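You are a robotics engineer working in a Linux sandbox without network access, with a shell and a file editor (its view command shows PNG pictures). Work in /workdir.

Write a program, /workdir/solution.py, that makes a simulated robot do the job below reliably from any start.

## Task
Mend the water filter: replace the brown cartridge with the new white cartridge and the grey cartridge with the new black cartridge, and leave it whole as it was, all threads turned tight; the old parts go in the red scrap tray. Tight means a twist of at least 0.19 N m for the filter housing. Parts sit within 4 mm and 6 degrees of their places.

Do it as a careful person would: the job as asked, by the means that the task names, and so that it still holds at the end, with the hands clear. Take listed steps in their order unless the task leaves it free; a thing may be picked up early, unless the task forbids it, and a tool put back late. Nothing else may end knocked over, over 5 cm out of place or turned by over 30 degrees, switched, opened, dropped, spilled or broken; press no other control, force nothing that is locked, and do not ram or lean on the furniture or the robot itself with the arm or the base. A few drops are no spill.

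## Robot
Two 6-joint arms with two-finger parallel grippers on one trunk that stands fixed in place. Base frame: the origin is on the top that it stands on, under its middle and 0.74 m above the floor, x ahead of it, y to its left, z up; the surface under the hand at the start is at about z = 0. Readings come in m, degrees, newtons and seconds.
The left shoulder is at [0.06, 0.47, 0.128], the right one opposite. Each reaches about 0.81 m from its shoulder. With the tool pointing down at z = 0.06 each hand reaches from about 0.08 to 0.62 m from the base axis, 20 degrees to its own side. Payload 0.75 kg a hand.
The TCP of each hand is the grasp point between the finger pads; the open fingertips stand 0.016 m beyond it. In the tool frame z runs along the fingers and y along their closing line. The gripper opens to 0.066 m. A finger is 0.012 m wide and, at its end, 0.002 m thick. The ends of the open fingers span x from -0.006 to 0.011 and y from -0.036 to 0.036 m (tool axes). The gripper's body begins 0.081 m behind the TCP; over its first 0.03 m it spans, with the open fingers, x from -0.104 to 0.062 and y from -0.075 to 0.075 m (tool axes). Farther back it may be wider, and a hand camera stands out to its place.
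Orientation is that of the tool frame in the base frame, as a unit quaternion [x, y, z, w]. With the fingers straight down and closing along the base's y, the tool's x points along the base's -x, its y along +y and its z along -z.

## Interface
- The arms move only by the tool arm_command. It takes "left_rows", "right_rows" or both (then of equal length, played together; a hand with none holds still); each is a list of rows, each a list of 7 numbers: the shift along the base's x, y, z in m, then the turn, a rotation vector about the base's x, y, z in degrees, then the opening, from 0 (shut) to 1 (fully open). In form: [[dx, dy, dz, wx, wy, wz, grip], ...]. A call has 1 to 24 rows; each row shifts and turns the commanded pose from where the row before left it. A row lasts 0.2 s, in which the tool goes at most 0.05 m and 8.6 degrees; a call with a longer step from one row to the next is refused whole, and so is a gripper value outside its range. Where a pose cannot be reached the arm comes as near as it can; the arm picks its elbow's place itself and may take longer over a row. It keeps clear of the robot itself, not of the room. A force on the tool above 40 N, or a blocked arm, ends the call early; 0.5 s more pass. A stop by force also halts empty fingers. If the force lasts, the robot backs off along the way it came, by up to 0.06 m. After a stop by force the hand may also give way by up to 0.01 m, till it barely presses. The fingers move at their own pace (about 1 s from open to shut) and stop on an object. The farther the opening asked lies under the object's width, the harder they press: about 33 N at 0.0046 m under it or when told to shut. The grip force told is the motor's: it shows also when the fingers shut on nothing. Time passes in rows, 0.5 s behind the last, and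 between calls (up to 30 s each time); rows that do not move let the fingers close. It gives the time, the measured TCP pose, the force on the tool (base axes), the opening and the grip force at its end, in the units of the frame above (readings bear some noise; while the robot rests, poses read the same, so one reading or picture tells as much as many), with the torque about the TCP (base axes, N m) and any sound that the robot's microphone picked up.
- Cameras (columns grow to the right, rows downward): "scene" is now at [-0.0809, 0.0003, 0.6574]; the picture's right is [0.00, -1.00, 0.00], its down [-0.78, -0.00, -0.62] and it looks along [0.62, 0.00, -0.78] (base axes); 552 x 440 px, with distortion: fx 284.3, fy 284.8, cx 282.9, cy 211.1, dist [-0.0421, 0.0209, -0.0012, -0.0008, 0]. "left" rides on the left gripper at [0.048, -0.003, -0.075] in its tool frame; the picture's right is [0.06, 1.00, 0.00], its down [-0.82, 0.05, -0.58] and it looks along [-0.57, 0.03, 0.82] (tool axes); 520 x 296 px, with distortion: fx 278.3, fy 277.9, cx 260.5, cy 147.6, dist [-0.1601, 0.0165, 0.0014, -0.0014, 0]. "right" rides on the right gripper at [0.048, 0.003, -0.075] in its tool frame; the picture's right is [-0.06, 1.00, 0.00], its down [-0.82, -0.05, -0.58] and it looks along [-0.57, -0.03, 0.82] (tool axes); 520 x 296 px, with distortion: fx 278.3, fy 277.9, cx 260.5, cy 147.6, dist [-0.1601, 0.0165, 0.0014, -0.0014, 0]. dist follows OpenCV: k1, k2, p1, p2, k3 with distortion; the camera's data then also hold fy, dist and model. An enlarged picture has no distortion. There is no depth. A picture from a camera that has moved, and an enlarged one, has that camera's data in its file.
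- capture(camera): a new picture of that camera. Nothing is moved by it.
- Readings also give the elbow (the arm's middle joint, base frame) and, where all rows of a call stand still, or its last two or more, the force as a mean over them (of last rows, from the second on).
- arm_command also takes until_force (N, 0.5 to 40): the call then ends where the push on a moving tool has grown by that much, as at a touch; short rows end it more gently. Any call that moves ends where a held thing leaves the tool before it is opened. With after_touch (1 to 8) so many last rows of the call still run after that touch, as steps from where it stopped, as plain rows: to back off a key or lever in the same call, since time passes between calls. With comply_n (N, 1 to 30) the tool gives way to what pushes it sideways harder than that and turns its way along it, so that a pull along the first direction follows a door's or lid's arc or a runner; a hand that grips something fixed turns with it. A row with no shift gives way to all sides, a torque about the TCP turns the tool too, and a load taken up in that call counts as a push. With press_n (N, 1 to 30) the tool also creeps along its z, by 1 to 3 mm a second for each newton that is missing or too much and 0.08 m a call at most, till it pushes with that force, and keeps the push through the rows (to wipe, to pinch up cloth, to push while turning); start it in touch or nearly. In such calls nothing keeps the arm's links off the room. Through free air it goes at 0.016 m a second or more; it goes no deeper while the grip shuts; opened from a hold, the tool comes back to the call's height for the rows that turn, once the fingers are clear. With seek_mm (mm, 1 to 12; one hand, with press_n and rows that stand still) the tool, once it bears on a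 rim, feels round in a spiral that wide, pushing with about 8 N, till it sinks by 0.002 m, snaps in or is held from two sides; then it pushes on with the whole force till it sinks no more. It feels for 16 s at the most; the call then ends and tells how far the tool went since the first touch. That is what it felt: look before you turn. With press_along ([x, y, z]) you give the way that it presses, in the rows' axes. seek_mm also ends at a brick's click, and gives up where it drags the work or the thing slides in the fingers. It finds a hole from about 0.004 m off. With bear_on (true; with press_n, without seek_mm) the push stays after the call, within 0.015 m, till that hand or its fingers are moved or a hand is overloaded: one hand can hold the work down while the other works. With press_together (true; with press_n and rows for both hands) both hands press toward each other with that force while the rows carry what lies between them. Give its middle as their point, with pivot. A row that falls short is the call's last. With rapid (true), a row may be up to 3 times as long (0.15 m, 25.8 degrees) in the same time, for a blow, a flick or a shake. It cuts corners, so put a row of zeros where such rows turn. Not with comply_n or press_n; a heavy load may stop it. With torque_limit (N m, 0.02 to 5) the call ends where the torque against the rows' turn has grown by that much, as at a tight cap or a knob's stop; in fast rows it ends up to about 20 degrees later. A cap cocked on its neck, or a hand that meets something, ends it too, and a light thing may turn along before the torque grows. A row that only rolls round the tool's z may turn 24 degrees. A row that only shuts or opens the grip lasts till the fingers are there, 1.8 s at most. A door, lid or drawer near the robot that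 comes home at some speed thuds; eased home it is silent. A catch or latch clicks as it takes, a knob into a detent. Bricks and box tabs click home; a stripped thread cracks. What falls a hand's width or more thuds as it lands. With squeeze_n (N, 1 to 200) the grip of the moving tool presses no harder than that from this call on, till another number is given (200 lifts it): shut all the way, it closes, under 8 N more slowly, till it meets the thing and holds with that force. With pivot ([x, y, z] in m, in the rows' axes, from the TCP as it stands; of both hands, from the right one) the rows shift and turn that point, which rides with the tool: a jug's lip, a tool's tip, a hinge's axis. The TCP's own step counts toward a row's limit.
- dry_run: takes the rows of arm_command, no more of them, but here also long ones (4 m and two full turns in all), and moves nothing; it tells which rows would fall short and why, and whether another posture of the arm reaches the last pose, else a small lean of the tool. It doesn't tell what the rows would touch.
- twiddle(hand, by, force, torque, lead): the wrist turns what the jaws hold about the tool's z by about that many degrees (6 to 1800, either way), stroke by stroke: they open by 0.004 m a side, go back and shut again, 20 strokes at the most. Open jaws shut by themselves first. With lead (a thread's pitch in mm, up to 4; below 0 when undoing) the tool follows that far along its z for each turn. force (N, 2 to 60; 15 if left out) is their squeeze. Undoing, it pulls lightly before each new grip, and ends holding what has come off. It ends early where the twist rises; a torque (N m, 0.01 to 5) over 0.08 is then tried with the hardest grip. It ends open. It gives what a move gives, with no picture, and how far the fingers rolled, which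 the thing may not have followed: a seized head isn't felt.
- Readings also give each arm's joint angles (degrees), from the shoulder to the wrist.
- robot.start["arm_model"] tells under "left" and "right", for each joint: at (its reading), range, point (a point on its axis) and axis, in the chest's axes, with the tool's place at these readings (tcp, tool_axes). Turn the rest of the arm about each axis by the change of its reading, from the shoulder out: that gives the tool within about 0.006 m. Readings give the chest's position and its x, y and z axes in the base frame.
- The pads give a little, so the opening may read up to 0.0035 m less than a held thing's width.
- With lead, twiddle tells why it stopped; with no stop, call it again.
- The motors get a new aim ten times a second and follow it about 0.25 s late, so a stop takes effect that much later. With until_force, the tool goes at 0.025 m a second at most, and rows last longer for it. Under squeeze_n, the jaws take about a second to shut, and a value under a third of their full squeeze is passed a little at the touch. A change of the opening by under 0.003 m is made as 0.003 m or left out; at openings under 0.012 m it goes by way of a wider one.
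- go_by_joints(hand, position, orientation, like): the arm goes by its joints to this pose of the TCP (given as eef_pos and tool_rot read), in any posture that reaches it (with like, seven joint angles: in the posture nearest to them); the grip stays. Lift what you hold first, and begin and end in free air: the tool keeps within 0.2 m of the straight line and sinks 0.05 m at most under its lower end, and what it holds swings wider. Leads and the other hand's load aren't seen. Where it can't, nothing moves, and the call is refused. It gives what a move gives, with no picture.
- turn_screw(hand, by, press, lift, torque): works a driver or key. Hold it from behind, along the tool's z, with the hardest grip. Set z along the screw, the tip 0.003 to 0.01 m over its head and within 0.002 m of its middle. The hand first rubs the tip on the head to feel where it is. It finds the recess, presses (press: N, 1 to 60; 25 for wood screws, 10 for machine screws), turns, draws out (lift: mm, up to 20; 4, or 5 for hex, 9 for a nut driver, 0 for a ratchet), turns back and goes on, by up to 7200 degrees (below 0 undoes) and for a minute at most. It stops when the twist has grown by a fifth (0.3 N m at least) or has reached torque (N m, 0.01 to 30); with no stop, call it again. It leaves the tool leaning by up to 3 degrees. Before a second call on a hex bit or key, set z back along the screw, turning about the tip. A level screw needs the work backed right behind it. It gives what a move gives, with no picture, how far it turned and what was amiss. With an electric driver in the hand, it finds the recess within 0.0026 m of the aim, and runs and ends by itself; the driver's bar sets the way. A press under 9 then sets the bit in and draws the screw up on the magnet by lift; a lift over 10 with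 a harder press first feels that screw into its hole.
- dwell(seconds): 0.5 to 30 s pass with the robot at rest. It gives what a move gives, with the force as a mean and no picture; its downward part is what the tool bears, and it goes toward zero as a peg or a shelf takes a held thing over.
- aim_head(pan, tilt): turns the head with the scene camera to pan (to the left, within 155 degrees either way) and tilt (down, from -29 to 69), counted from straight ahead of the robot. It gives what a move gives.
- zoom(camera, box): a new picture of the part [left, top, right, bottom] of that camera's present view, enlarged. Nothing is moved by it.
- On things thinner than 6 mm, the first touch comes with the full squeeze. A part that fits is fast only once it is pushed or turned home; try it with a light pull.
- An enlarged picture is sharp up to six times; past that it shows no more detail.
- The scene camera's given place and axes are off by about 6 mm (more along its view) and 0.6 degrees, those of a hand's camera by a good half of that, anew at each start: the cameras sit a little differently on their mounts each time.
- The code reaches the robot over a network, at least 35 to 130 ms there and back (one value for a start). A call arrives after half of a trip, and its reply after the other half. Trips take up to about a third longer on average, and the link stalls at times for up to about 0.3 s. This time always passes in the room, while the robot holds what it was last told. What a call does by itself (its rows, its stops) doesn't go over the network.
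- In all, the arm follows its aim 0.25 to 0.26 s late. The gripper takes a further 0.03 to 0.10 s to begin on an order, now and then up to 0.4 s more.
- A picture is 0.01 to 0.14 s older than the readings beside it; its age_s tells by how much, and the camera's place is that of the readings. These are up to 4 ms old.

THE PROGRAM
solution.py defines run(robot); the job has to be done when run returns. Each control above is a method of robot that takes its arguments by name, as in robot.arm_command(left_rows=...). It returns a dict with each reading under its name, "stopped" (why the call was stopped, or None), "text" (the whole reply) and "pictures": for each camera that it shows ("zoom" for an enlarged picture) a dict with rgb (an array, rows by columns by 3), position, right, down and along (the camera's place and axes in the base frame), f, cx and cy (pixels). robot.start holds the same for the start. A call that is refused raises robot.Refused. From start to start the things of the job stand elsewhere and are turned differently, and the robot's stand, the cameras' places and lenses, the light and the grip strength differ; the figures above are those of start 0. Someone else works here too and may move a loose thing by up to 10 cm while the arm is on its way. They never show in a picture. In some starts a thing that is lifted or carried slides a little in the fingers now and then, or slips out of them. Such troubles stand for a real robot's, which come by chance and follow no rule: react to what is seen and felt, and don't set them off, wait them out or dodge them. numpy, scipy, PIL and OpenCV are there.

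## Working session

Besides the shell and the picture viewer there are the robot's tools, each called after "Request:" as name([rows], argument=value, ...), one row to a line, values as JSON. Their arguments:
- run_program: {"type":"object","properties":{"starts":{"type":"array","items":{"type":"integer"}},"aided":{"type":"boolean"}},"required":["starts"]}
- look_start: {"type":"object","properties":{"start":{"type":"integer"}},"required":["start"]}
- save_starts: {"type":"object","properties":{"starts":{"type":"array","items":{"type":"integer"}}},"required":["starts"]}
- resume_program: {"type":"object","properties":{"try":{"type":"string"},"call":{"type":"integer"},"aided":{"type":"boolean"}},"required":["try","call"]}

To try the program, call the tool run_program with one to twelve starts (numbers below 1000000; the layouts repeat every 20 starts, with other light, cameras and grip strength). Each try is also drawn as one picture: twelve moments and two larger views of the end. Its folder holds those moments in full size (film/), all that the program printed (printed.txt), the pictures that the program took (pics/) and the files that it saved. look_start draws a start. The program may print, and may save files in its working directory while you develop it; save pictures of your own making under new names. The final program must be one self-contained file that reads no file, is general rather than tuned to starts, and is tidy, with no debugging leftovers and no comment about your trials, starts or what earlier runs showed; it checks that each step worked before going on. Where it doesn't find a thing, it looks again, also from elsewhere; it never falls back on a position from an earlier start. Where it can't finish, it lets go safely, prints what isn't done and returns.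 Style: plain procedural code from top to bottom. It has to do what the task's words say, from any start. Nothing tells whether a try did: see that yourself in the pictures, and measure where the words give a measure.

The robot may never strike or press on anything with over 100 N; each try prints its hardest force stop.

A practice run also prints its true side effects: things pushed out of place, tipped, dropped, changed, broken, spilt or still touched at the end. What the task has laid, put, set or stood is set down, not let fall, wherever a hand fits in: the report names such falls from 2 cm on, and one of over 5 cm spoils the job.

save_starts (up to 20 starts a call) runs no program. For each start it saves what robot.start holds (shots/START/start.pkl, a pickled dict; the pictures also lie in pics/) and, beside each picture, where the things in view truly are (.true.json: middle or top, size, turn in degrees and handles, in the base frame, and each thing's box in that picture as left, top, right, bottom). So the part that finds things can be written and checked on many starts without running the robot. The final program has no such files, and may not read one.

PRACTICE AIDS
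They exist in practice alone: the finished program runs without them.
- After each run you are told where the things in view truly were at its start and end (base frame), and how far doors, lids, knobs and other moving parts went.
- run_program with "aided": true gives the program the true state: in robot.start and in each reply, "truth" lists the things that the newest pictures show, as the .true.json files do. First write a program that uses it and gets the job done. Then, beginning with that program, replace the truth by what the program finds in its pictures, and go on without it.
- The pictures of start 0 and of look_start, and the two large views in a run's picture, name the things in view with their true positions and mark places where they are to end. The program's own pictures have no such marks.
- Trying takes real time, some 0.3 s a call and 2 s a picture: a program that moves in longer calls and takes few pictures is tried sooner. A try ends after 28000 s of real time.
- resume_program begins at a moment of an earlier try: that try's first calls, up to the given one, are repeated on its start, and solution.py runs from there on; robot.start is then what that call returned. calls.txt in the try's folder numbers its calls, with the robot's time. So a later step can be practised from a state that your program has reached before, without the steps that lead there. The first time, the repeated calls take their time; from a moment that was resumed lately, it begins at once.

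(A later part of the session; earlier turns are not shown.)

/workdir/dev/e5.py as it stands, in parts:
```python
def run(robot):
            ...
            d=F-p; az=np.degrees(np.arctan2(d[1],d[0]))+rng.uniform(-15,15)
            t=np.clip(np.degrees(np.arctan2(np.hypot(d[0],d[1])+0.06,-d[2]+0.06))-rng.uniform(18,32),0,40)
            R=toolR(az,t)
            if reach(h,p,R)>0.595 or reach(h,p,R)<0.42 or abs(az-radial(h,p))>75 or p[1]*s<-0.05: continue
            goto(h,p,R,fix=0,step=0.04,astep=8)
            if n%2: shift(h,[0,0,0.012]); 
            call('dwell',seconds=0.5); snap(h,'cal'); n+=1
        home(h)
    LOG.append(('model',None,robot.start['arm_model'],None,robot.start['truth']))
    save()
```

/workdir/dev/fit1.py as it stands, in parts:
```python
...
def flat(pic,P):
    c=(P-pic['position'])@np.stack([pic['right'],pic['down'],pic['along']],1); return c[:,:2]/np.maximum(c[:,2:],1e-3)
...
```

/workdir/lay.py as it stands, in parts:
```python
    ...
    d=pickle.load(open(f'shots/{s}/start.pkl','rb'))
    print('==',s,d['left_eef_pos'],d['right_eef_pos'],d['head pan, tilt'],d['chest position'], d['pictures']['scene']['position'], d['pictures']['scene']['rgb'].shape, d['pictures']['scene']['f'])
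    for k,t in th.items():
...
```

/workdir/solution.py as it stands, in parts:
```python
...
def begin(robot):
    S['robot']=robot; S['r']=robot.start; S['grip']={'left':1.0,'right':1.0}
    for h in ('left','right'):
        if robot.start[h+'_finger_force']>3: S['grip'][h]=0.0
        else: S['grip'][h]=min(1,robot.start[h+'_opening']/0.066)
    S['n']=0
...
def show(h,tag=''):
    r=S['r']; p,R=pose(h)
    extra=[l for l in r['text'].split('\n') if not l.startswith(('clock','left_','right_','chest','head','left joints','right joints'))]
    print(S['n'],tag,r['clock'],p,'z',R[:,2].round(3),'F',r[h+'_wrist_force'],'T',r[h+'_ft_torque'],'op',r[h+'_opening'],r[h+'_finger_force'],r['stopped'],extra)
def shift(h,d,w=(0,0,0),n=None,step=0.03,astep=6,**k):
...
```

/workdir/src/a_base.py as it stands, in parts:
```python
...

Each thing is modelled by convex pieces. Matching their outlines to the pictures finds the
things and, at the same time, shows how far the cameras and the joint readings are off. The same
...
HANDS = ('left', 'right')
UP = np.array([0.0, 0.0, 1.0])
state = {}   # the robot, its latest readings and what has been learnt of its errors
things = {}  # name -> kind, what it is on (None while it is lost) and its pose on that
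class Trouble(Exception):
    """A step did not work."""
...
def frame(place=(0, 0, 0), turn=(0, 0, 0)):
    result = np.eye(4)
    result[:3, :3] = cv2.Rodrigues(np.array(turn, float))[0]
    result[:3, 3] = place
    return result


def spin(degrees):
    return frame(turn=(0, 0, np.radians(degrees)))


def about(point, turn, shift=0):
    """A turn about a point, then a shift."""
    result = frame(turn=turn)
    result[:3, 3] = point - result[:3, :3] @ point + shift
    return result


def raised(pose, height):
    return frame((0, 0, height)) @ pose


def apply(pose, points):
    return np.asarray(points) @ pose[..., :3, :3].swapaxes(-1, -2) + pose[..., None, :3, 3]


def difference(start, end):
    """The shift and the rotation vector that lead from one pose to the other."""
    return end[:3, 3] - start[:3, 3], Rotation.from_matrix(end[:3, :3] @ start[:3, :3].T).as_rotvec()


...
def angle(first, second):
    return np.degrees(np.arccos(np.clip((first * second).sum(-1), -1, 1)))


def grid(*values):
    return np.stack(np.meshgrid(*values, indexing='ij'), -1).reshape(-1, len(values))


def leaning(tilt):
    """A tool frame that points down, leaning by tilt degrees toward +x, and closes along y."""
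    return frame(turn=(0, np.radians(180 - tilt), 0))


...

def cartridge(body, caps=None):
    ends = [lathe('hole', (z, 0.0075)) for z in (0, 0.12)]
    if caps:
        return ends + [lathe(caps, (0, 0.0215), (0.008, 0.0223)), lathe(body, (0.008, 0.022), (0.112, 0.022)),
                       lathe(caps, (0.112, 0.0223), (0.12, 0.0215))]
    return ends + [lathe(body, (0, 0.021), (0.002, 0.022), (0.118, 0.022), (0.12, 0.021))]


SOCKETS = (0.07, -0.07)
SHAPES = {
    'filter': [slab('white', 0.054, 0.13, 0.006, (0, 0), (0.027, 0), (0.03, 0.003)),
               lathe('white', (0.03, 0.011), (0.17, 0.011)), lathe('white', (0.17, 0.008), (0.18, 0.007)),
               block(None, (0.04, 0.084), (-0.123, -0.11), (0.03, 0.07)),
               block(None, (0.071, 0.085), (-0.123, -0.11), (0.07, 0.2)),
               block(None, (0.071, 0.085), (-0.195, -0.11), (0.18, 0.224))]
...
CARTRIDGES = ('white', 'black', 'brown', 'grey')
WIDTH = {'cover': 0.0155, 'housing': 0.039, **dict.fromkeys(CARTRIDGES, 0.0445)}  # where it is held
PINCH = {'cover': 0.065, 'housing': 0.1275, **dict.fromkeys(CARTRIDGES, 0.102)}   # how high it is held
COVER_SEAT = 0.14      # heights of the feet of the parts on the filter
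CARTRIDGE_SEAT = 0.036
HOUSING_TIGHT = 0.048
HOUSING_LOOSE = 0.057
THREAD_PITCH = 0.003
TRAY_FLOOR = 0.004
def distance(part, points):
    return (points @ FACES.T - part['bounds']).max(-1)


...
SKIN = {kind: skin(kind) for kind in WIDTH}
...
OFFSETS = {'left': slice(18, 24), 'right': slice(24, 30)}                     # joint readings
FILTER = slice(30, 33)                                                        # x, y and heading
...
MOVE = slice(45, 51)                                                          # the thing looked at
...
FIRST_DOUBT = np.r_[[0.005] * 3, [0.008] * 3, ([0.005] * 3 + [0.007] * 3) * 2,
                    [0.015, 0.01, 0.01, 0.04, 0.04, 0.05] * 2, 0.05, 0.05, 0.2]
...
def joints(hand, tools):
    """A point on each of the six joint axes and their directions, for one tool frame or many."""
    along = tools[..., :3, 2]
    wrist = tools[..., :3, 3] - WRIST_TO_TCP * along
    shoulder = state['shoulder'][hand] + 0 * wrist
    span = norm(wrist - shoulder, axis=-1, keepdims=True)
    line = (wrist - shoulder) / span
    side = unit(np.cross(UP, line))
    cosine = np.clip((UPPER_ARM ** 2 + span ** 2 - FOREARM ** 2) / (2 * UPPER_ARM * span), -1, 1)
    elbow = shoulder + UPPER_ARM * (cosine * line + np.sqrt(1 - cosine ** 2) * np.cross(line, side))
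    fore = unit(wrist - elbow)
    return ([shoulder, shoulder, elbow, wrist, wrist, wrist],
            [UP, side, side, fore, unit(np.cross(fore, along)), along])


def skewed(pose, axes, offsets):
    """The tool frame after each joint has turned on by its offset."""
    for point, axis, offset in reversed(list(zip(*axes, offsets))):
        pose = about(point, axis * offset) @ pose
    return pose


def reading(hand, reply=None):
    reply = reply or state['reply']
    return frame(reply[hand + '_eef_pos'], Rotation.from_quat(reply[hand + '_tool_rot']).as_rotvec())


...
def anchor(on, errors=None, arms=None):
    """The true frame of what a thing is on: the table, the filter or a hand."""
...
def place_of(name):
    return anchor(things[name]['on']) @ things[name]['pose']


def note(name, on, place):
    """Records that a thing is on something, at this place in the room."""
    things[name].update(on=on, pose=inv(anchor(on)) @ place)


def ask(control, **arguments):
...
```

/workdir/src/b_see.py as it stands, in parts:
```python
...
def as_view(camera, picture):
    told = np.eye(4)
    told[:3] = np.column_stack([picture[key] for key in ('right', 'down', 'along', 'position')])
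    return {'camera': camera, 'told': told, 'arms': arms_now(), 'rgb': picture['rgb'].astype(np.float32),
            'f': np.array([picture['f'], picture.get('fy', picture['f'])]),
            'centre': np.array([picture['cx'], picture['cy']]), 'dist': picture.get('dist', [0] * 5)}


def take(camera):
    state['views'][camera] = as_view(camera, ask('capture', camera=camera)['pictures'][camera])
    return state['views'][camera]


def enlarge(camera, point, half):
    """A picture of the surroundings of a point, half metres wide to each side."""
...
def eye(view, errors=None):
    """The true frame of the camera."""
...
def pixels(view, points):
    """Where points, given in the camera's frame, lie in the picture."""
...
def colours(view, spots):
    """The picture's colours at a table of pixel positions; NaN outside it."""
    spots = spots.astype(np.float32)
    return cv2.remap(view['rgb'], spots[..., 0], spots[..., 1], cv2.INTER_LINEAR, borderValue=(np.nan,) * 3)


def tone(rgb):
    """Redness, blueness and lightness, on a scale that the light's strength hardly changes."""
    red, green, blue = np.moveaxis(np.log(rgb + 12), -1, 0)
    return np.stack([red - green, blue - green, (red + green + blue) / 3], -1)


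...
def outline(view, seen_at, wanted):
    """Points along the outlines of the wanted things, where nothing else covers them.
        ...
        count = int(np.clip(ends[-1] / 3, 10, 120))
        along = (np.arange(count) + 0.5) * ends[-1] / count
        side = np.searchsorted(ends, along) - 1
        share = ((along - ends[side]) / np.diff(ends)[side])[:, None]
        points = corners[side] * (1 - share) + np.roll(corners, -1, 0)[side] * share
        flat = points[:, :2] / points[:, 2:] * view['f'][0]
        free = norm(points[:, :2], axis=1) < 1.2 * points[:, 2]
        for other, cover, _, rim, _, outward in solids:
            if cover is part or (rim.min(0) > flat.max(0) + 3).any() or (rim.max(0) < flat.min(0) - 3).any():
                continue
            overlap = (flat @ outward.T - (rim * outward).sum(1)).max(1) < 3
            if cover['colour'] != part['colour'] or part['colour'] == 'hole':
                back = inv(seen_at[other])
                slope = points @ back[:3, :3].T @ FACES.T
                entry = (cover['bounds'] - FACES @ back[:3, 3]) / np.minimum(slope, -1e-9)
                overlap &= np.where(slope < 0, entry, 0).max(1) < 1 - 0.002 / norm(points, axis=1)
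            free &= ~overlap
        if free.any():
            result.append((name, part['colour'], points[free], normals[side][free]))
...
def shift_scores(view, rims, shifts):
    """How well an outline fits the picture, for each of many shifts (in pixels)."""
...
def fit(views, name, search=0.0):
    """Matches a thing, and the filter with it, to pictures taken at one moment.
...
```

```bash
cd /workdir/src && python3 - <<'EOF'
s=open('b_see.py').read()
s=s.replace("""            if cover is part or (rim.min(0) > flat.max(0) + 3).any() or (rim.max(0) < flat.min(0) - 3).any():
                continue
""","""            if rim is hull or (rim.min(0) > flat.max(0) + 3).any() or (rim.max(0) < flat.min(0) - 3).any():
                continue
""")
open('b_see.py','w').write(s)
EOF
cat > c_move.py <<'EOF'
# ------------------------------------------------------------------------------------ moving

HOME = {hand: frame((0.28, y, 0.33)) @ leaning(0) for hand, y in zip(HANDS, (0.5, -0.5))}


def load_of(hand):
    return next((name for name in things if things[name]['on'] == hand), None)


def gaps(points, skip=()):
    """The distance from each point to the nearest thing that is not held, up to 0.1 m."""
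    gap = np.full(len(points), 0.1)
    for name, thing in things.items():
        if name not in skip and thing['on'] and thing['on'] not in HANDS:
            local = apply(inv(place_of(name)), points)
            for part in SHAPES[thing['kind']]:
                near = np.flatnonzero(norm(local - part['middle'], axis=1) - part['radius'] < gap)
                gap[near] = np.minimum(gap[near], distance(part, local[near]))
    return gap


def hand_points(opening):
    """Points on the fingers and on the gripper's body, in the tool's frame."""
    sections = ((0.016, 0.007, 0.003), (0.002, 0.011, 0.009), (-0.014, 0.016, 0.016), (-0.03, 0.021, 0.022),
                (-0.046, 0.026, 0.028), (-0.062, 0.03, 0.034))
    fingers = [(x * half, side * (opening / 2 + out * thick), z) for z, half, thick in sections
               for x, out, side in grid((-1, 0, 1), (0, 1), (-1, 1))]
    body = grid(np.linspace(-0.104, 0.062, 9), np.linspace(-0.075, 0.075, 7), [-0.081])
    return np.vstack([fingers, body, grid((-0.13, 0.065), (-0.025, 0.025), (-0.11, -0.15)), [(0.055, 0, -0.066)]])


def room(hand, tools, opening, load=None, skip=()):
    """For each tool frame, the least gap of hand, forearm and load to the things and the table."""
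    points = hand_points(opening) if load is None else np.vstack([hand_points(opening), load])
    elbow, wrist = joints(hand, tools)[0][2:4]
    forearm = wrist[:, None] + np.linspace(0, 1, 7)[:, None] * (elbow - wrist)[:, None]
    points = np.concatenate([apply(tools, points), forearm], 1)
    gap = np.minimum(gaps(points.reshape(-1, 3), skip).reshape(points.shape[:2]), points[..., 2])
    gap[:, -7:] -= 0.045
    return gap.min(1)


def strain(hand, tools):
    """How awkward each tool frame is for the arm; infinite where it cannot be reached."""
    points, axes = joints(hand, tools)
    span = norm(points[3] - points[0], axis=-1)
    pitch, swing, roll = angle(axes[3], axes[5]), angle(axes[1], axes[4]), angle(axes[4], tools[..., :3, 1])
    reached = (span > 0.2) & (span < 0.595) & (pitch > 20) & (pitch < 121) & (swing < 80) & (roll < 165)
    cost = (np.maximum(span - 0.54, 0) / 0.035) ** 2 + (roll / 130) ** 2 + (np.maximum(50 - pitch, 0) / 20) ** 2
    return np.where(reached, cost, np.inf)


def crowding(gap):
    return np.where(gap > 0.004, (np.maximum(0.025 - gap, 0) / 0.01) ** 2, np.inf)


def send(hand, rows, expected=(), **options):
    """Plays rows of shift and turn. Gives True if they ended early for an expected reason."""
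    rows = [[float(v) for v in (*shift, *np.degrees(turn), state['grip'][hand])] for shift, turn in rows]
    for first in range(0, len(rows), 24):
        stopped = ask('arm_command', **{hand + '_rows': rows[first:first + 24]}, **options)['stopped']
        if stopped and any(words in stopped for words in expected):
            return True
        if stopped:
            raise Trouble(stopped)
    return False


def move(hand, poses, step=0.03, turn_step=7.0, **options):
    """Moves the tool through true poses, at most step metres and turn_step degrees a row."""
    rows, last = [], reading(hand)
    for pose in poses:
        aim = skewed(pose, joints(hand, pose), -state['errors'][OFFSETS[hand]])
        shift, turn = difference(last, aim)
        count = int(max(norm(shift) / step, np.degrees(norm(turn)) / turn_step)) + 1
        rows += [(shift / count, turn / count)] * count
        last = aim
    return send(hand, rows, **options)


def settle(hand, pose, within=0.0015, **options):
    """Moves to a pose and works off what the soft joints leave over."""
    move(hand, [pose], **options)
    for _ in range(6):
        shift, turn = difference(anchor(hand), pose)
        if norm(shift) < within and norm(turn) < within / 0.12:
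            return
        send(hand, [(np.clip(0.8 * shift, -0.02, 0.02), np.clip(0.8 * turn, -0.07, 0.07))])


def set_fingers(hand, opening):
    state['grip'][hand] = min(opening / 0.066, 1.0)
    send(hand, [(np.zeros(3), np.zeros(3))])


def between(start, end):
    shift, turn = difference(start, end)
    count = int(max(norm(shift) / 0.015, norm(turn) / 0.1)) + 2
    return np.array([about(start[:3, 3], turn * share, shift * share) @ start for share in np.linspace(0, 1, count)])


def route(hand, goal):
    """The poses of a short way to the goal that keeps the hand and its load clear."""
    start, name = anchor(hand), load_of(hand)
    load = apply(things[name]['pose'], SKIN[things[name]['kind']]) if name else None
    opening = state['reply'][hand + '_opening']
    ends, random = np.array([start, goal]), np.random.default_rng(0)
    end_gaps = room(hand, ends, opening, load)

    def is_clear(tools, margin):
        away = norm(tools[:, None, :3, 3] - ends[:, :3, 3], axis=-1)
        needed = np.minimum(margin, (end_gaps - 0.003 + 0.15 * away).min(1))
        fine = np.isfinite(strain(hand, tools)) | (away[:, 0] < 0.02)
        fine[fine] = room(hand, tools[fine], opening, load) >= needed[fine]
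        return fine

    if is_clear(between(start, goal), 0.03).all():
        return [goal]
    nodes = [raised(end, height) for end in ends for height in (0.02, 0.05, 0.09, 0.14)]
    for end in ends[random.integers(0, 2, 500)]:
        place = end[:3, 3] + random.normal(0, 0.1, 3) + random.uniform() * (ends[:, :3, 3].mean(0) - end[:3, 3])
        outward = place - state['shoulder'][hand]
        turn = np.degrees(np.arctan2(outward[1], outward[0]) - np.arctan2(-end[0, 1], end[1, 1]))
        node = spin(turn + random.uniform(-40, 40) if random.uniform() < 0.5 else 0) @ end
        node[:3, 3] = place
        nodes.append(node)
    nodes = np.array(nodes)
    nodes = np.concatenate([ends, nodes[is_clear(nodes, 0.025)][:200]])
    turns = np.arccos(np.clip((np.einsum('aij,bij->ab', nodes[:, :3, :3], nodes[:, :3, :3]) - 1) / 2, -1, 1))
    for margin in (0.025, 0.012):
        lengths = norm(nodes[:, None, :3, 3] - nodes[:, :3, 3], axis=-1) + 0.08 * turns + 0.04
        proven = set()
        for _ in range(500):
            before = dijkstra(lengths, indices=0, return_predecessors=True)[1]
            if before[1] < 0:
                break
            way = [1]
            while way[0]:
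                way.insert(0, before[way[0]])
            for a, b in zip(way, way[1:]):
                if (a, b) not in proven and not is_clear(between(nodes[a], nodes[b]), margin).all():
                    lengths[a, b] = lengths[b, a] = 0
                    break
                proven.add((a, b))
            else:
                return nodes[way[1:]]
    raise Trouble(f'the {hand} hand finds no clear way')


def travel(hand, goal, within=0.005):
    for pose in route(hand, goal):
        settle(hand, pose, within)


def go_home(hand):
    if norm(reading(hand)[:3, 3] - HOME[hand][:3, 3]) > 0.04:
        travel(hand, HOME[hand], 0.02)
    if state['grip'][hand] < 1:
        set_fingers(hand, 0.066)


def lower(hand, pose):
    """Goes down toward a pose in small steps till the load bears. Gives the height left over."""
    heights, asked = [], []
    for _ in range(40):
        shift, turn = difference(anchor(hand), pose)
        heights.append(-shift[2])
        if len(asked) >= 3 and sum(asked[-3:]) - (heights[-4] - heights[-1]) > 0.0065 or heights[-1] < -0.02:
            break
        asked.append(np.clip(heights[-1] / 3, 0.003, 0.008))
        gain = 0.6 if len(heights) < 2 or heights[-2] - heights[-1] > 0.0015 else 0
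        send(hand, [(np.r_[gain * shift[:2], -asked[-1]], gain * turn)])
    return heights[-1]


EOF
cat > d_find.py <<'EOF'
# ----------------------------------------------------------------------------- finding things

TABLE = ((-0.1, 0.72), (-0.72, 0.72))  # the stretch in x and y that is searched


def rest_poses(kind, lying):
    """The ways in which a thing can rest on the table."""
    if not lying:
        headings = {'cover': range(0, 180, 6), 'tray': range(0, 180, 8), 'leaflet': range(-30, 31, 4)}
        return [spin(heading) for heading in headings.get(kind, [0])]
    if kind in CARTRIDGES:
        return [spin(heading) @ frame((-0.06, 0, 0.022), (0, np.pi / 2, 0)) for heading in range(0, 180, 10)]
    if kind == 'housing':
        return [spin(heading) @ frame((-0.067, 0, 0.0405), (0, np.pi / 2 + 0.094, 0)) for heading in range(0, 360, 10)]
    return []


def candidates(view, name, rests, stretch):
    """The few poses on the table at which a thing's outline fits a picture best."""
    back, tile, found = inv(eye(view)), 0.06, []
    offsets = grid(*[(np.arange(10) - 4.5) * tile / 10] * 2, [0])
    for middle in grid(*[np.arange(low + tile / 2, high + tile / 2, tile) for low, high in stretch], [0]):
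        height = UP * (rests[0][2, 3] or np.mean([part['middle'][2] for part in SHAPES[things[name]['kind']]]))
        seen = apply(back, np.vstack([middle, middle + offsets]) + height)
        spots = pixels(view, seen)
        if seen[0, 2] < 0.05 or (abs(spots[0] - view['centre']) > view['centre'] + 20).any():
            continue
        for rest in rests:
            pose = frame(middle) @ rest
            scores = shift_scores(view, outline(view, {name: back @ pose}, [name]), spots[1:] - spots[0])
            found.append((scores.max(), middle + offsets[scores.argmax()] + height, rest))
    best = []
    for score, middle, rest in sorted(found, key=lambda entry: -entry[0]):
        if score < 0.3 or len(best) == 5:
            break
        if all(norm(middle - other) > 0.03 for other, _ in best) and gaps(middle[None], [name, 'tray'])[0] > 0.005:
            best.append((middle, frame(middle * (1, 1, 0)) @ rest))
    return [pose for _, pose in best]


def try_pose(view, name, on, place):
    """Whether a closer look finds the thing at this place; if so, it is recorded there."""
    before = dict(things[name])
    note(name, on, place)
    parts = SHAPES[things[name]['kind']]
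    corners = apply(place, np.vstack([part['corners'] for part in parts]))
    half = 0.03 + 1.3 * norm(corners - corners.mean(0), axis=1).max()
    if fit([enlarge(view['camera'], corners.mean(0), half)], name, 0.012) == 'seen':
        return True
    things[name] = before
    return False


def search(view, name):
    """Looks for a thing all over a picture: on the table, in a seat of the filter, or fallen."""
    kind = things[name]['kind']
    for lying in (False, True):
        rests = rest_poses(kind, lying)
        for pose in candidates(view, name, rests, TABLE) if rests else []:
            if try_pose(view, name, 'table', pose):
                return True
    return False


def survey():
    """Checks in a new picture that all loose things are where they were. Gives those that are not."""
    view = take('scene')
    gone = [name for name in things if things[name]['on'] == 'table' and name != 'robot'
            and not is_in_place(view, name)]
    for name in gone:
        things[name]['on'] = None
    for name in gone:
        search(view, name)
    return gone


def is_in_place(view, name):
    before = place_of(name)
    return fit([view], name) != 'gone' and norm(place_of(name)[:3, 3] - before[:3, 3]) < 0.02


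def viewpoints(hand, target, count):
    """Well spread tool frames from which the hand's camera sees a point, clear of the fingers."""
    tools = np.array([frame((x, y, z)) @ spin(heading) @ leaning(tilt) for x, y, z, heading, tilt in
                      grid(target[0] + np.arange(-0.2, 0.11, 0.05), target[1] + np.arange(-0.2, 0.21, 0.05),
                           (0.28, 0.33), range(-150, 151, 20), (0, 15, 30))])
    seen = np.array([apply(inv(tool @ state['camera'][hand]), [target])[0] for tool in tools])
    slope = seen[:, :2] / seen[:, 2:]
    tools = tools[(abs(slope[:, 0]) < 0.25) & (slope[:, 1] > -0.35) & (slope[:, 1] < -0.05) & (strain(hand, tools) < 2)]
    tools = tools[room(hand, tools, 0.066) > 0.045]
    traits = np.hstack([tools[:, :3, 3] / 0.15, tools[:, :3, 1], tools[:, :3, 2] * 2])
    chosen = [int(strain(hand, tools).argmin())] if len(tools) else []
    while 0 < len(chosen) < count:
        chosen.append(int(norm(traits[:, None] - traits[chosen], axis=-1).min(1).argmax()))
    return sorted(tools[chosen], key=lambda tool: tool[0, 1])


def look_from(hand, tool):
    travel(hand, tool, 0.02)
    ask('dwell', seconds=0.5)
    return take(hand)


def locate(name):
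    """Makes sure that a thing's place is known, looking with the hands too if need be."""
    if things[name]['on'] or search(take('scene'), name):
        return
    for x, y in grid((0.12, -0.12), (0.1, -0.1, 0.3, -0.3)):
        target = anchor('filter')[:3, 3] + (x, y, 0.06)
        hand = 'left' if target[1] > 0 else 'right'
        found = any(search(look_from(hand, tool), name) for tool in viewpoints(hand, target, 1))
        go_home(hand)
        if found:
            return
    raise Trouble(f'the {name} is not to be found')


def find_filter():
    """Finds the filter by its cover, and then fits all of it."""
    view = take('scene')
    rests = [spin(heading) @ frame((0, 0, COVER_SEAT)) for heading in range(-36, 37, 6)]
    for pose in candidates(view, 'cover', rests, ((0.15, 0.57), (-0.36, 0.36))):
        state['errors'][FILTER] = pose[0, 3], pose[1, 3], np.arctan2(pose[1, 0], pose[0, 0])
        for name in ('filter', 'cover', 'left housing', 'right housing'):
            things[name]['on'] = 'filter'
        if fit([enlarge('scene', pose[:3, 3] - 0.03 * UP, 0.19)], 'filter', 0.02) == 'seen':
            return
        for name in ('filter', 'cover', 'left housing', 'right housing'):
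            things[name]['on'] = None
    raise Trouble('the filter is not to be found')


def find_fingers(hand):
    """Learns from the open fingertips how the hand's camera sits."""
    things['fingers'] = {'kind': 'fingers', 'on': hand, 'pose': np.eye(4)}
    take(hand)
    fit([enlarge(hand, apply(anchor(hand), [(0, 0, 0.012)])[0], 0.06)], 'fingers', 0.012)
    del things['fingers']


def calibrate(hand, count):
    """Learns the arm's errors from views of the filter."""
    tools = viewpoints(hand, anchor('filter')[:3, 3] + 0.13 * UP, count)
    seen = 0
    for tool in tools:
        seen += fit([look_from(hand, tool)], 'filter', 0.015 if seen > 1 else 0.045) == 'seen'
    go_home(hand)
    if seen < 3:
        raise Trouble(f'the {hand} hand does not make out the filter')


EOF
cat > e_job.py <<'EOF'
# ------------------------------------------------------------------------ picking and placing

TILTS = range(0, 61, 5)


def grips(kind):
    """The tool frames, in a thing's own frame, with which it can be held, and their tilts."""
    return [(tilt, frame((0, 0, PINCH[kind])) @ spin(heading) @ leaning(tilt) @ frame((0, 0, -0.008)))
            for tilt in TILTS for heading in ((90, -90) if kind == 'cover' else (0,))]


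def symmetries(kind):
    """The turns that leave a thing as it is."""
    turns = [np.eye(4)] if kind == 'cover' else [spin(heading) for heading in range(0, 360, 15)]
    if kind in CARTRIDGES:
        turns += [frame((0, 0, 0.12), (np.pi, 0, 0)) @ turn for turn in turns]
    return np.array(turns)


def lift_height(kind, on):
    """How far a thing has to rise to be free of its seat."""
    if on == 'table':
        return 0.05
    return {'cover': 0.06, 'housing': 0.112}.get(kind, 0.04)


def best_pose(hand, name, grip, poses, on, costs=0.0):
    """Of these poses of a thing, and their turns, the one at which this grip suits the hand best."""
    kind = things[name]['kind']
    turns = symmetries(kind)
    costs = np.repeat(np.zeros(len(poses)) + costs, len(turns))
    poses = (np.array(poses).reshape(-1, 1, 4, 4) @ turns).reshape(-1, 4, 4)
    stages = np.array([raised(poses @ grip, lift_height(kind, on) * share) for share in (0, 0.5, 1)])
    costs = costs + strain(hand, stages).max(0) + 30 * (poses @ grip)[:, 2, 1] ** 2
    order = np.argsort(costs)[:min(np.isfinite(costs).sum(), 60)]
    if not len(order):
        return np.inf, None
    gap = room(hand, stages[:, order].reshape(-1, 4, 4), open_for(kind), skip=[name]).reshape(3, -1).min(0)
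    costs = costs[order] + crowding(gap)
    return costs.min(), poses[order[costs.argmin()]]


def open_for(kind):
    return min(WIDTH[kind] + 0.02, 0.066)


def free_spots(name):
    """Poses on bare, visible table for a thing to stand at, and how cramped each is."""
    view, cell = state['bare view'], 0.005
    cells = grid(*[np.arange(low, high, cell) for low, high in TABLE], [0])
    shape = (len(np.arange(*TABLE[0], cell)), -1)
    tones = tone(colours(view, pixels(view, apply(inv(eye(view)), cells)).reshape(*shape, 2)))
    wood = np.nanmedian(tones[(norm(cells - (0.3, 0, 0), axis=1) < 0.35).reshape(shape)], 0)
    bare = norm((tones - wood) * (1, 0.7, 0.3), axis=-1) < 0.2
    bare = cv2.medianBlur(np.pad(bare, 1).astype(np.uint8), 3)
    margin = cv2.distanceTransform(bare, cv2.DIST_L2, 3)[1:-1, 1:-1] * cell
    kind = things[name]['kind']
    poses = np.array([frame((x, y, 0)) @ spin(heading) for x, y, heading in
                      grid(np.arange(0.1, 0.57, 0.03), np.arange(-0.6, 0.61, 0.03),
                           range(0, 360, 30) if kind == 'cover' else [0])])
    feet = apply(poses, SKIN[kind][SKIN[kind][:, 2] < 0.003] + 0.02 * UP)
    index = np.clip(((feet[..., :2] - np.array(TABLE)[:, 0]) / cell).astype(int), 0, np.array(margin.shape) - 1)
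    free = margin[index[..., 0], index[..., 1]].min(1)
    poses, feet, free = poses[free > 0.02], feet[free > 0.02], free[free > 0.02]
    gap = gaps(feet.reshape(-1, 3), [name]).reshape(feet.shape[:2]).min(1)
    costs = (np.maximum(0.05 - free, 0) / 0.03) ** 2 + (np.maximum(0.09 - gap, 0) / 0.03) ** 2
    return poses[gap > 0.035], costs[gap > 0.035]


def destinations(name, where):
    """The poses that will do for a thing, their costs, and what it is then on."""
    if where == 'tray':
        poses = np.array([place_of('tray') @ frame((x, y, TRAY_FLOOR)) for x, y in
                          grid(np.linspace(-0.036, 0.036, 5), np.linspace(-0.05, 0.05, 5))])
        gap = gaps(poses[:, :3, 3] + 0.03 * UP, [name])
        return poses[gap > 0.035], np.zeros((gap > 0.035).sum()), 'table'
    if where == 'table':
        poses, costs = free_spots(name)
        in_the_middle = np.maximum(0.3 - abs(poses[:, 1, 3]), 0) / 0.1
        return poses, costs + in_the_middle + 2 * norm(poses[:, :2, 3] - place_of(name)[:2, 3], axis=1), 'table'
    return [anchor('filter') @ state['seat'][name]], np.zeros(1), 'socket'


def plan(name, where):
    """Chooses the hand and the grip. Where no grip will do at both ends, also gives the grip
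    with which the thing is to be taken on from the table."""
    kind, on = things[name]['kind'], things[name]['on']
    poses, costs, then_on = destinations(name, where)
    options = []
    for hand in HANDS:
        for tilt, grip in grips(kind):
            picking, pose = best_pose(hand, name, grip, [place_of(name)], on)
            placing = best_pose(hand, name, grip, poses, then_on, costs)[0]
            options.append({'hand': hand, 'grip': grip, 'pose': pose, 'picking': picking + (tilt / 30) ** 2,
                            'placing': placing + (tilt / 30) ** 2})
    direct = min(options, key=lambda option: option['picking'] + option['placing'])
    first, second = [min(options, key=lambda option: option[key]) for key in ('picking', 'placing')]
    if not np.isfinite(first['picking'] + second['placing']):
        raise Trouble(f'no hand can move the {name}')
    if direct['picking'] + direct['placing'] < first['picking'] + second['placing'] + 7:
        return direct, None
    return first, second


def approach(hand, name, grip):
    """Brings the open fingers round a thing, looking at it again on the way."""
    set_fingers(hand, open_for(things[name]['kind']))
    for back in (0.07, 0.035, 0.0):
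        aim = place_of(name)
        if back == 0.07:
            hover = [aim @ grip @ frame((0, 0, -far)) for far in (0.07, 0.05, 0.035)]
            travel(hand, min(hover, key=lambda tool: strain(hand, tool) > 2.5))
        else:
            settle(hand, aim @ grip @ frame((0, 0, -back)), 0.002, step=0.012)
        if fit([take(hand)], name, 0.02) == 'gone' or norm(difference(aim, place_of(name))[0]) > 0.012 + back / 5:
            raise Trouble(f'the {name} is not where it was')
        things[name]['pose'] = things[name]['pose'] @ turn_back(aim, place_of(name), things[name]['kind'])
    if norm(difference(anchor(hand), place_of(name) @ grip)[0]) > 0.0015:
        settle(hand, place_of(name) @ grip)


def turn_back(before, after, kind):
    """Undoes any turn of a round thing about its own axis, which no picture can tell."""
    turn = inv(after) @ before
    return np.eye(4) if kind == 'cover' else spin(np.degrees(np.arctan2(turn[1, 0], turn[0, 0])))


def grasp(hand, name):
    set_fingers(hand, 0)
    if abs(state['reply'][hand + '_opening'] - WIDTH[things[name]['kind']]) > 0.004:
        raise Trouble(f'the {hand} hand has no hold of the {name}')


def inspect(hand, name, closely=True):
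    """Measures how a held thing sits in the fingers."""
    if abs(state['reply'][hand + '_opening'] - WIDTH[things[name]['kind']]) > 0.008:
        raise Trouble(f'the {name} has slipped')
    views = [take(hand)]
    if closely:
        views.append(enlarge('scene', apply(place_of(name), [(0, 0, 0.04)])[0], 0.15))
    return fit(views, name, 0.012) == 'seen'


def pick(hand, name, pose, grip):
    kind, on = things[name]['kind'], things[name]['on']
    note(name, on, pose)
    approach(hand, name, grip)
    grasp(hand, name)
    start = anchor(hand)
    note(name, hand, place_of(name))
    if kind == 'housing' and on == 'socket':
        start = about(place_of(name)[:3, 3], UP * 0.25) @ start
        move(hand, [raised(start, 0.004)])
    for _ in range(4):
        move(hand, [raised(anchor(hand), 0.012)], step=0.004)
        if anchor(hand)[2, 3] > start[2, 3] + 0.014:
            break
    for share in (0.5, 1):
        settle(hand, raised(start, lift_height(kind, on) * share), 0.003, step=0.01)
    inspect(hand, name, closely=False)


def release(hand, name, on):
    """Lets go of a thing that bears on something, and draws the hand back."""
    place = place_of(name)
    send(hand, [(0.003 * UP, np.zeros(3))])
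    set_fingers(hand, open_for(things[name]['kind']))
    note(name, on, place)
    back_off(hand)


def back_off(hand):
    ways = [anchor(hand) @ frame((0, 0, -0.05)), raised(anchor(hand), 0.05), anchor(hand) @ frame((0, 0, -0.03))]
    settle(hand, min(ways, key=lambda tool: not np.isfinite(strain(hand, tool))), 0.006, step=0.012)


def carry(hand, name, where, onward=None):
    """Carries a held thing to above a place that is free, and gives that place."""
    for _ in range(4):
        poses, costs, on = destinations(name, 'table' if onward else where)
        if onward:
            poses, costs = free_spots(name)
            tools = poses[:, None] @ symmetries(things[name]['kind']) @ onward['grip']
            costs = costs + strain(onward['hand'], raised(tools, 0.05)).min(1)
        cost, goal = best_pose(hand, name, inv(things[name]['pose']), poses, on, costs)
        if not np.isfinite(cost):
            raise Trouble(f'the {hand} hand cannot reach a place for the {name}')
        travel(hand, raised(goal, lift_height(things[name]['kind'], on)) @ inv(things[name]['pose']), 0.003)
        if on != 'table' or not survey():
            return goal, on
    raise Trouble(f'the place for the {name} keeps changing')


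def bring_down(hand, name, goal, height):
    """Takes a held thing straight down to some height over its goal."""
    while True:
        tool = goal @ inv(things[name]['pose'])
        left = anchor(hand)[2, 3] - tool[2, 3] - height
        if left < 0.03:
            return settle(hand, raised(tool, height), step=0.008)
        settle(hand, raised(tool, height + left - 0.025), 0.002, step=0.008)


def set_down(hand, name, goal):
    inspect(hand, name)
    bring_down(hand, name, goal, 0.02)
    left = lower(hand, goal @ inv(things[name]['pose']))
    if left > 0.01:
        raise Trouble(f'something is under the {name}')
    release(hand, name, 'table')
    things[name]['pose'] = frame(things[name]['pose'][:3, 3] * (1, 1, 0) + goal[2, 3] * UP) @ frame(-goal[:3, 3]) @ goal


def seat(hand, name, goal):
    """Puts a held part in its seat on the filter, feeling for the way in where it has to."""
    kind = things[name]['kind']
    near = {'cover': 0.028, 'housing': 0.02}.get(kind, 0.036)
    for _ in range(4):
        inspect(hand, name)
        settle(hand, raised(goal, lift_height(kind, 'socket')) @ inv(things[name]['pose']))
        bring_down(hand, name, goal, near)
        inspect(hand, name)
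        left = lower(hand, goal @ inv(things[name]['pose']))
        heard = state['reply']['text']
        if kind not in CARTRIDGES or left > 0.004:
            send(hand, [(np.zeros(3), np.zeros(3))] * 2, expected=['sank', 'felt', 'gave up', 'snap'],
                 press_n={'cover': 20, 'housing': 8}.get(kind, 5), seek_mm=6, press_along=[0, 0, -1])
            heard += state['reply']['text']
        inspect(hand, name)
        shift, turn = difference(goal, place_of(name))
        if ('heard: snap' in heard) if kind == 'cover' else (shift[2] < 0.002 + 0.003 * (kind in CARTRIDGES)):
            release(hand, name, 'socket')
            return note(name, 'socket', goal)
        settle(hand, raised(anchor(hand), near), 0.003, step=0.006)
    raise Trouble(f'the {name} does not go into its seat')


def is_at(name, where):
    if where == 'tray':
        middle = apply(inv(place_of('tray')) @ place_of(name), [(0, 0, 0.06)])[0]
        return things[name]['on'] == 'table' and (abs(middle[:2]) < (0.07, 0.085)).all()
    if where == 'table':
        return things[name]['on'] == 'table'
    return things[name]['on'] in ('socket', 'filter')


def bring(name, where):
    """Brings a thing to the table, the tray or its seat, by way of the table if no hand reaches both."""
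    for _ in range(4):
        survey()
        state['bare view'] = state['views']['scene']
        for needed in [name] + ['tray'] * (where == 'tray'):
            locate(needed)
        if is_at(name, where):
            return
        option, onward = plan(name, where)
        hand = option['hand']
        pick(hand, name, option['pose'], option['grip'])
        goal, on = carry(hand, name, where, onward)
        (set_down if on == 'table' else seat)(hand, name, goal)
        go_home(hand)
    raise Trouble(f'the {name} does not stay where it is put')


# ------------------------------------------------------------------------------------ threads

def plan_strokes(name):
    """The hand, the grip and the sweep (degrees) that suit turning a housing on its neck."""
    foot, best = frame(place_of(name)[:3, 3] * (1, 1, 0) + HOUSING_LOOSE * UP), (np.inf,)
    for hand in HANDS:
        for tilt, grip in grips('housing')[:7]:
            for middle, sweep in grid(range(-120, 121, 15), (120, 90, 60)):
                tools = np.array([foot @ spin(middle + sweep * share) @ grip for share in np.linspace(-0.5, 0.5, 7)])
                cost = strain(hand, tools).max() + (tilt / 15) ** 2 + 3 * 120 / sweep
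                if cost < best[0]:
                    cost += crowding(room(hand, raised(tools, -0.009), 0.058, skip=[name]).min() + 0.01)
                    best = min(best, (cost, hand, spin(middle) @ grip, sweep), key=lambda option: option[0])
    if not np.isfinite(best[0]):
        raise Trouble(f'no hand can turn the {name}')
    return best[1:]


def thread_height(name):
    """Measures how high a housing sits on its neck."""
    things[name]['on'] = 'socket'
    if fit([enlarge('scene', place_of(name)[:3, 3] + 0.04 * UP, 0.12)], name, 0.008) == 'gone':
        raise Trouble(f'the {name} is not on its neck')
    return things[name]['pose'][2, 3]


def on_neck(name, height):
    things[name].update(on='socket', pose=frame(things[name]['neck'] + np.clip(height, HOUSING_TIGHT, HOUSING_LOOSE) * UP))
    return frame(place_of(name)[:3, 3])


def stroke(hand, name, grip, sweep, **options):
    """Takes hold of a housing's knob and turns it by sweep degrees, following the thread."""
    height = things[name]['pose'][2, 3]
    headings = np.linspace(-sweep / 2, sweep / 2, 9)
    foot = on_neck(name, height)
    now = np.degrees(difference(foot @ grip, anchor(hand))[1][2])
    move(hand, [foot @ spin(heading) @ grip for heading in np.linspace(now, headings[0], int(abs(now - headings[0]) / 16) + 2)[1:]], turn_step=8.3)
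    settle(hand, foot @ spin(headings[0]) @ grip)
    grasp(hand, name)
    poses = [on_neck(name, height + (heading - headings[0]) / 360 * THREAD_PITCH) @ spin(heading) @ grip
             for heading in headings[1:]]
    return move(hand, poses, **options)


def unscrew(name):
    hand, grip, sweep = plan_strokes(name)
    on_neck(name, thread_height(name))
    approach(hand, name, inv(place_of(name)) @ frame(place_of(name)[:3, 3]) @ spin(-sweep / 2) @ grip)
    height = thread_height(name)
    for _ in range(4):
        on_neck(name, height)
        for _ in range(int((HOUSING_LOOSE - height) / THREAD_PITCH * 360 / sweep + 90 / sweep + 1)):
            stroke(hand, name, grip, sweep, turn_step=8)
            set_fingers(hand, 0.058)
        height = thread_height(name)
        if height > HOUSING_LOOSE - 0.0012:
            on_neck(name, HOUSING_LOOSE)
            back_off(hand)
            return go_home(hand)
    raise Trouble(f'the {name} does not come loose')


def tighten(name):
    hand, grip, sweep = plan_strokes(name)
    on_neck(name, thread_height(name))
    approach(hand, name, inv(place_of(name)) @ frame(place_of(name)[:3, 3]) @ spin(sweep / 2) @ grip)
    on_neck(name, thread_height(name))
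    for _ in range(int(2000 / sweep)):
        nearly_home = things[name]['pose'][2, 3] < HOUSING_TIGHT + 0.0025
        stopped = stroke(hand, name, grip, -sweep, turn_step=2.6 if nearly_home else 8,
                         torque_limit=0.3, expected=['torque'])
        for _ in range(8 if stopped else 0):
            if state['reply'][hand + '_ft_torque'][2] > TIGHTENING:
                break
            move(hand, [about(place_of(name)[:3, 3], -np.radians(1.5) * UP) @ anchor(hand)])
        twist = state['reply'][hand + '_ft_torque'][2]
        set_fingers(hand, 0.058)
        if twist > TIGHTENING:
            if thread_height(name) > HOUSING_TIGHT + 0.0015:
                raise Trouble(f'the {name} jams before it is home')
            on_neck(name, HOUSING_TIGHT)
            things[name]['on'] = 'filter'
            back_off(hand)
            return go_home(hand)
    raise Trouble(f'the {name} does not get tight')


TIGHTENING = 0.45


# ------------------------------------------------------------------------------------ the job

def begin(robot):
    start = robot.start
    state.clear()
    things.clear()
    state.update(robot=robot, reply=start, views={}, errors=np.zeros(MOVE.stop), doubt=np.diag(FIRST_DOUBT ** 2),
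                 grip=dict.fromkeys(HANDS, 1.0), seat={'cover': frame((0, 0, COVER_SEAT))})
    state['shoulder'] = {hand: np.add(start['chest position'], start['arm_model'][hand]['point'][1]) for hand in HANDS}
    state['camera'] = {hand: inv(reading(hand)) @ as_view(hand, start['pictures'][hand])['told'] for hand in HANDS}
    for kind in ('filter', 'cover', 'tray', 'leaflet', 'robot'):
        things[kind] = {'kind': kind, 'on': 'table' if kind == 'robot' else None, 'pose': np.eye(4)}
    for kind in CARTRIDGES:
        things[kind + ' cartridge'] = {'kind': kind, 'on': None, 'pose': np.eye(4)}
    things['cover']['pose'] = state['seat']['cover']
    for side, y in zip(HANDS, SOCKETS):
        things[side + ' housing'] = {'kind': 'housing', 'on': None, 'pose': frame((0, y, HOUSING_TIGHT)),
                                     'neck': np.array([0, y, 0])}
        state['seat'][side + ' housing'] = frame((0, y, HOUSING_LOOSE))


def get_ready():
    for hand in HANDS:
        go_home(hand)
    ask('aim_head', pan=0, tilt=54)
    find_filter()
    for hand in HANDS:
        find_fingers(hand)
    look_round()
    calibrate('left' if anchor('filter')[1, 3] > 0 else 'right', 6)


def look_round():
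    view = take('scene')
    for name in ('tray', 'leaflet', 'black cartridge', 'white cartridge'):
        if not things[name]['on']:
            search(view, name)


def take_cover_off():
    things['cover']['on'] = 'socket'
    bring('cover', 'table')
    look_round()
    for hand in HANDS:
        calibrate(hand, 6)


def tell_cartridges_apart():
    """Sees through the clear housings which socket holds the brown cartridge."""
    view = enlarge('scene', anchor('filter')[:3, 3] + 0.11 * UP, 0.15)
    redness = []
    for y in SOCKETS:
        points = apply(inv(eye(view)) @ anchor('filter'), grid([-0.02], y + np.linspace(-0.008, 0.008, 5), np.linspace(0.085, 0.11, 5)))
        redness.append(np.median(tone(colours(view, pixels(view, points)[None]))[0] @ (1, -1, 0)))
    for (old, new), y in zip((('brown', 'white'), ('grey', 'black')), SOCKETS[::1 if redness[0] > redness[1] else -1]):
        things[old + ' cartridge'].update(on='socket', pose=frame((0, y, CARTRIDGE_SEAT)))
        state['seat'][new + ' cartridge'] = frame((0, y, CARTRIDGE_SEAT))


def run(robot):
    begin(robot)
    get_ready()
    take_cover_off()
    tell_cartridges_apart()
    for side in HANDS:
        unscrew(side + ' housing')
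        bring(side + ' housing', 'table')
    for old, new in (('brown', 'white'), ('grey', 'black')):
        bring(old + ' cartridge', 'tray')
        bring(new + ' cartridge', 'seat')
    for side in HANDS:
        bring(side + ' housing', 'seat')
        tighten(side + ' housing')
    bring('cover', 'seat')
EOF
cat > ../build.sh <<'EOF'
#!/bin/bash
# ./build.sh [extra dev files...]  -> solution.py
cd /workdir; cat src/a_base.py src/b_see.py src/c_move.py src/d_find.py src/e_job.py "$@" > solution.py
EOF
chmod +x ../build.sh; cd ..; ./build.sh; python3 -c "
import solution as s
print({k:len(v) for k,v in s.SKIN.items()})"
```

```text
{'cover': 372, 'housing': 171, 'white': 98, 'black': 122, 'brown': 98, 'grey': 98}
```

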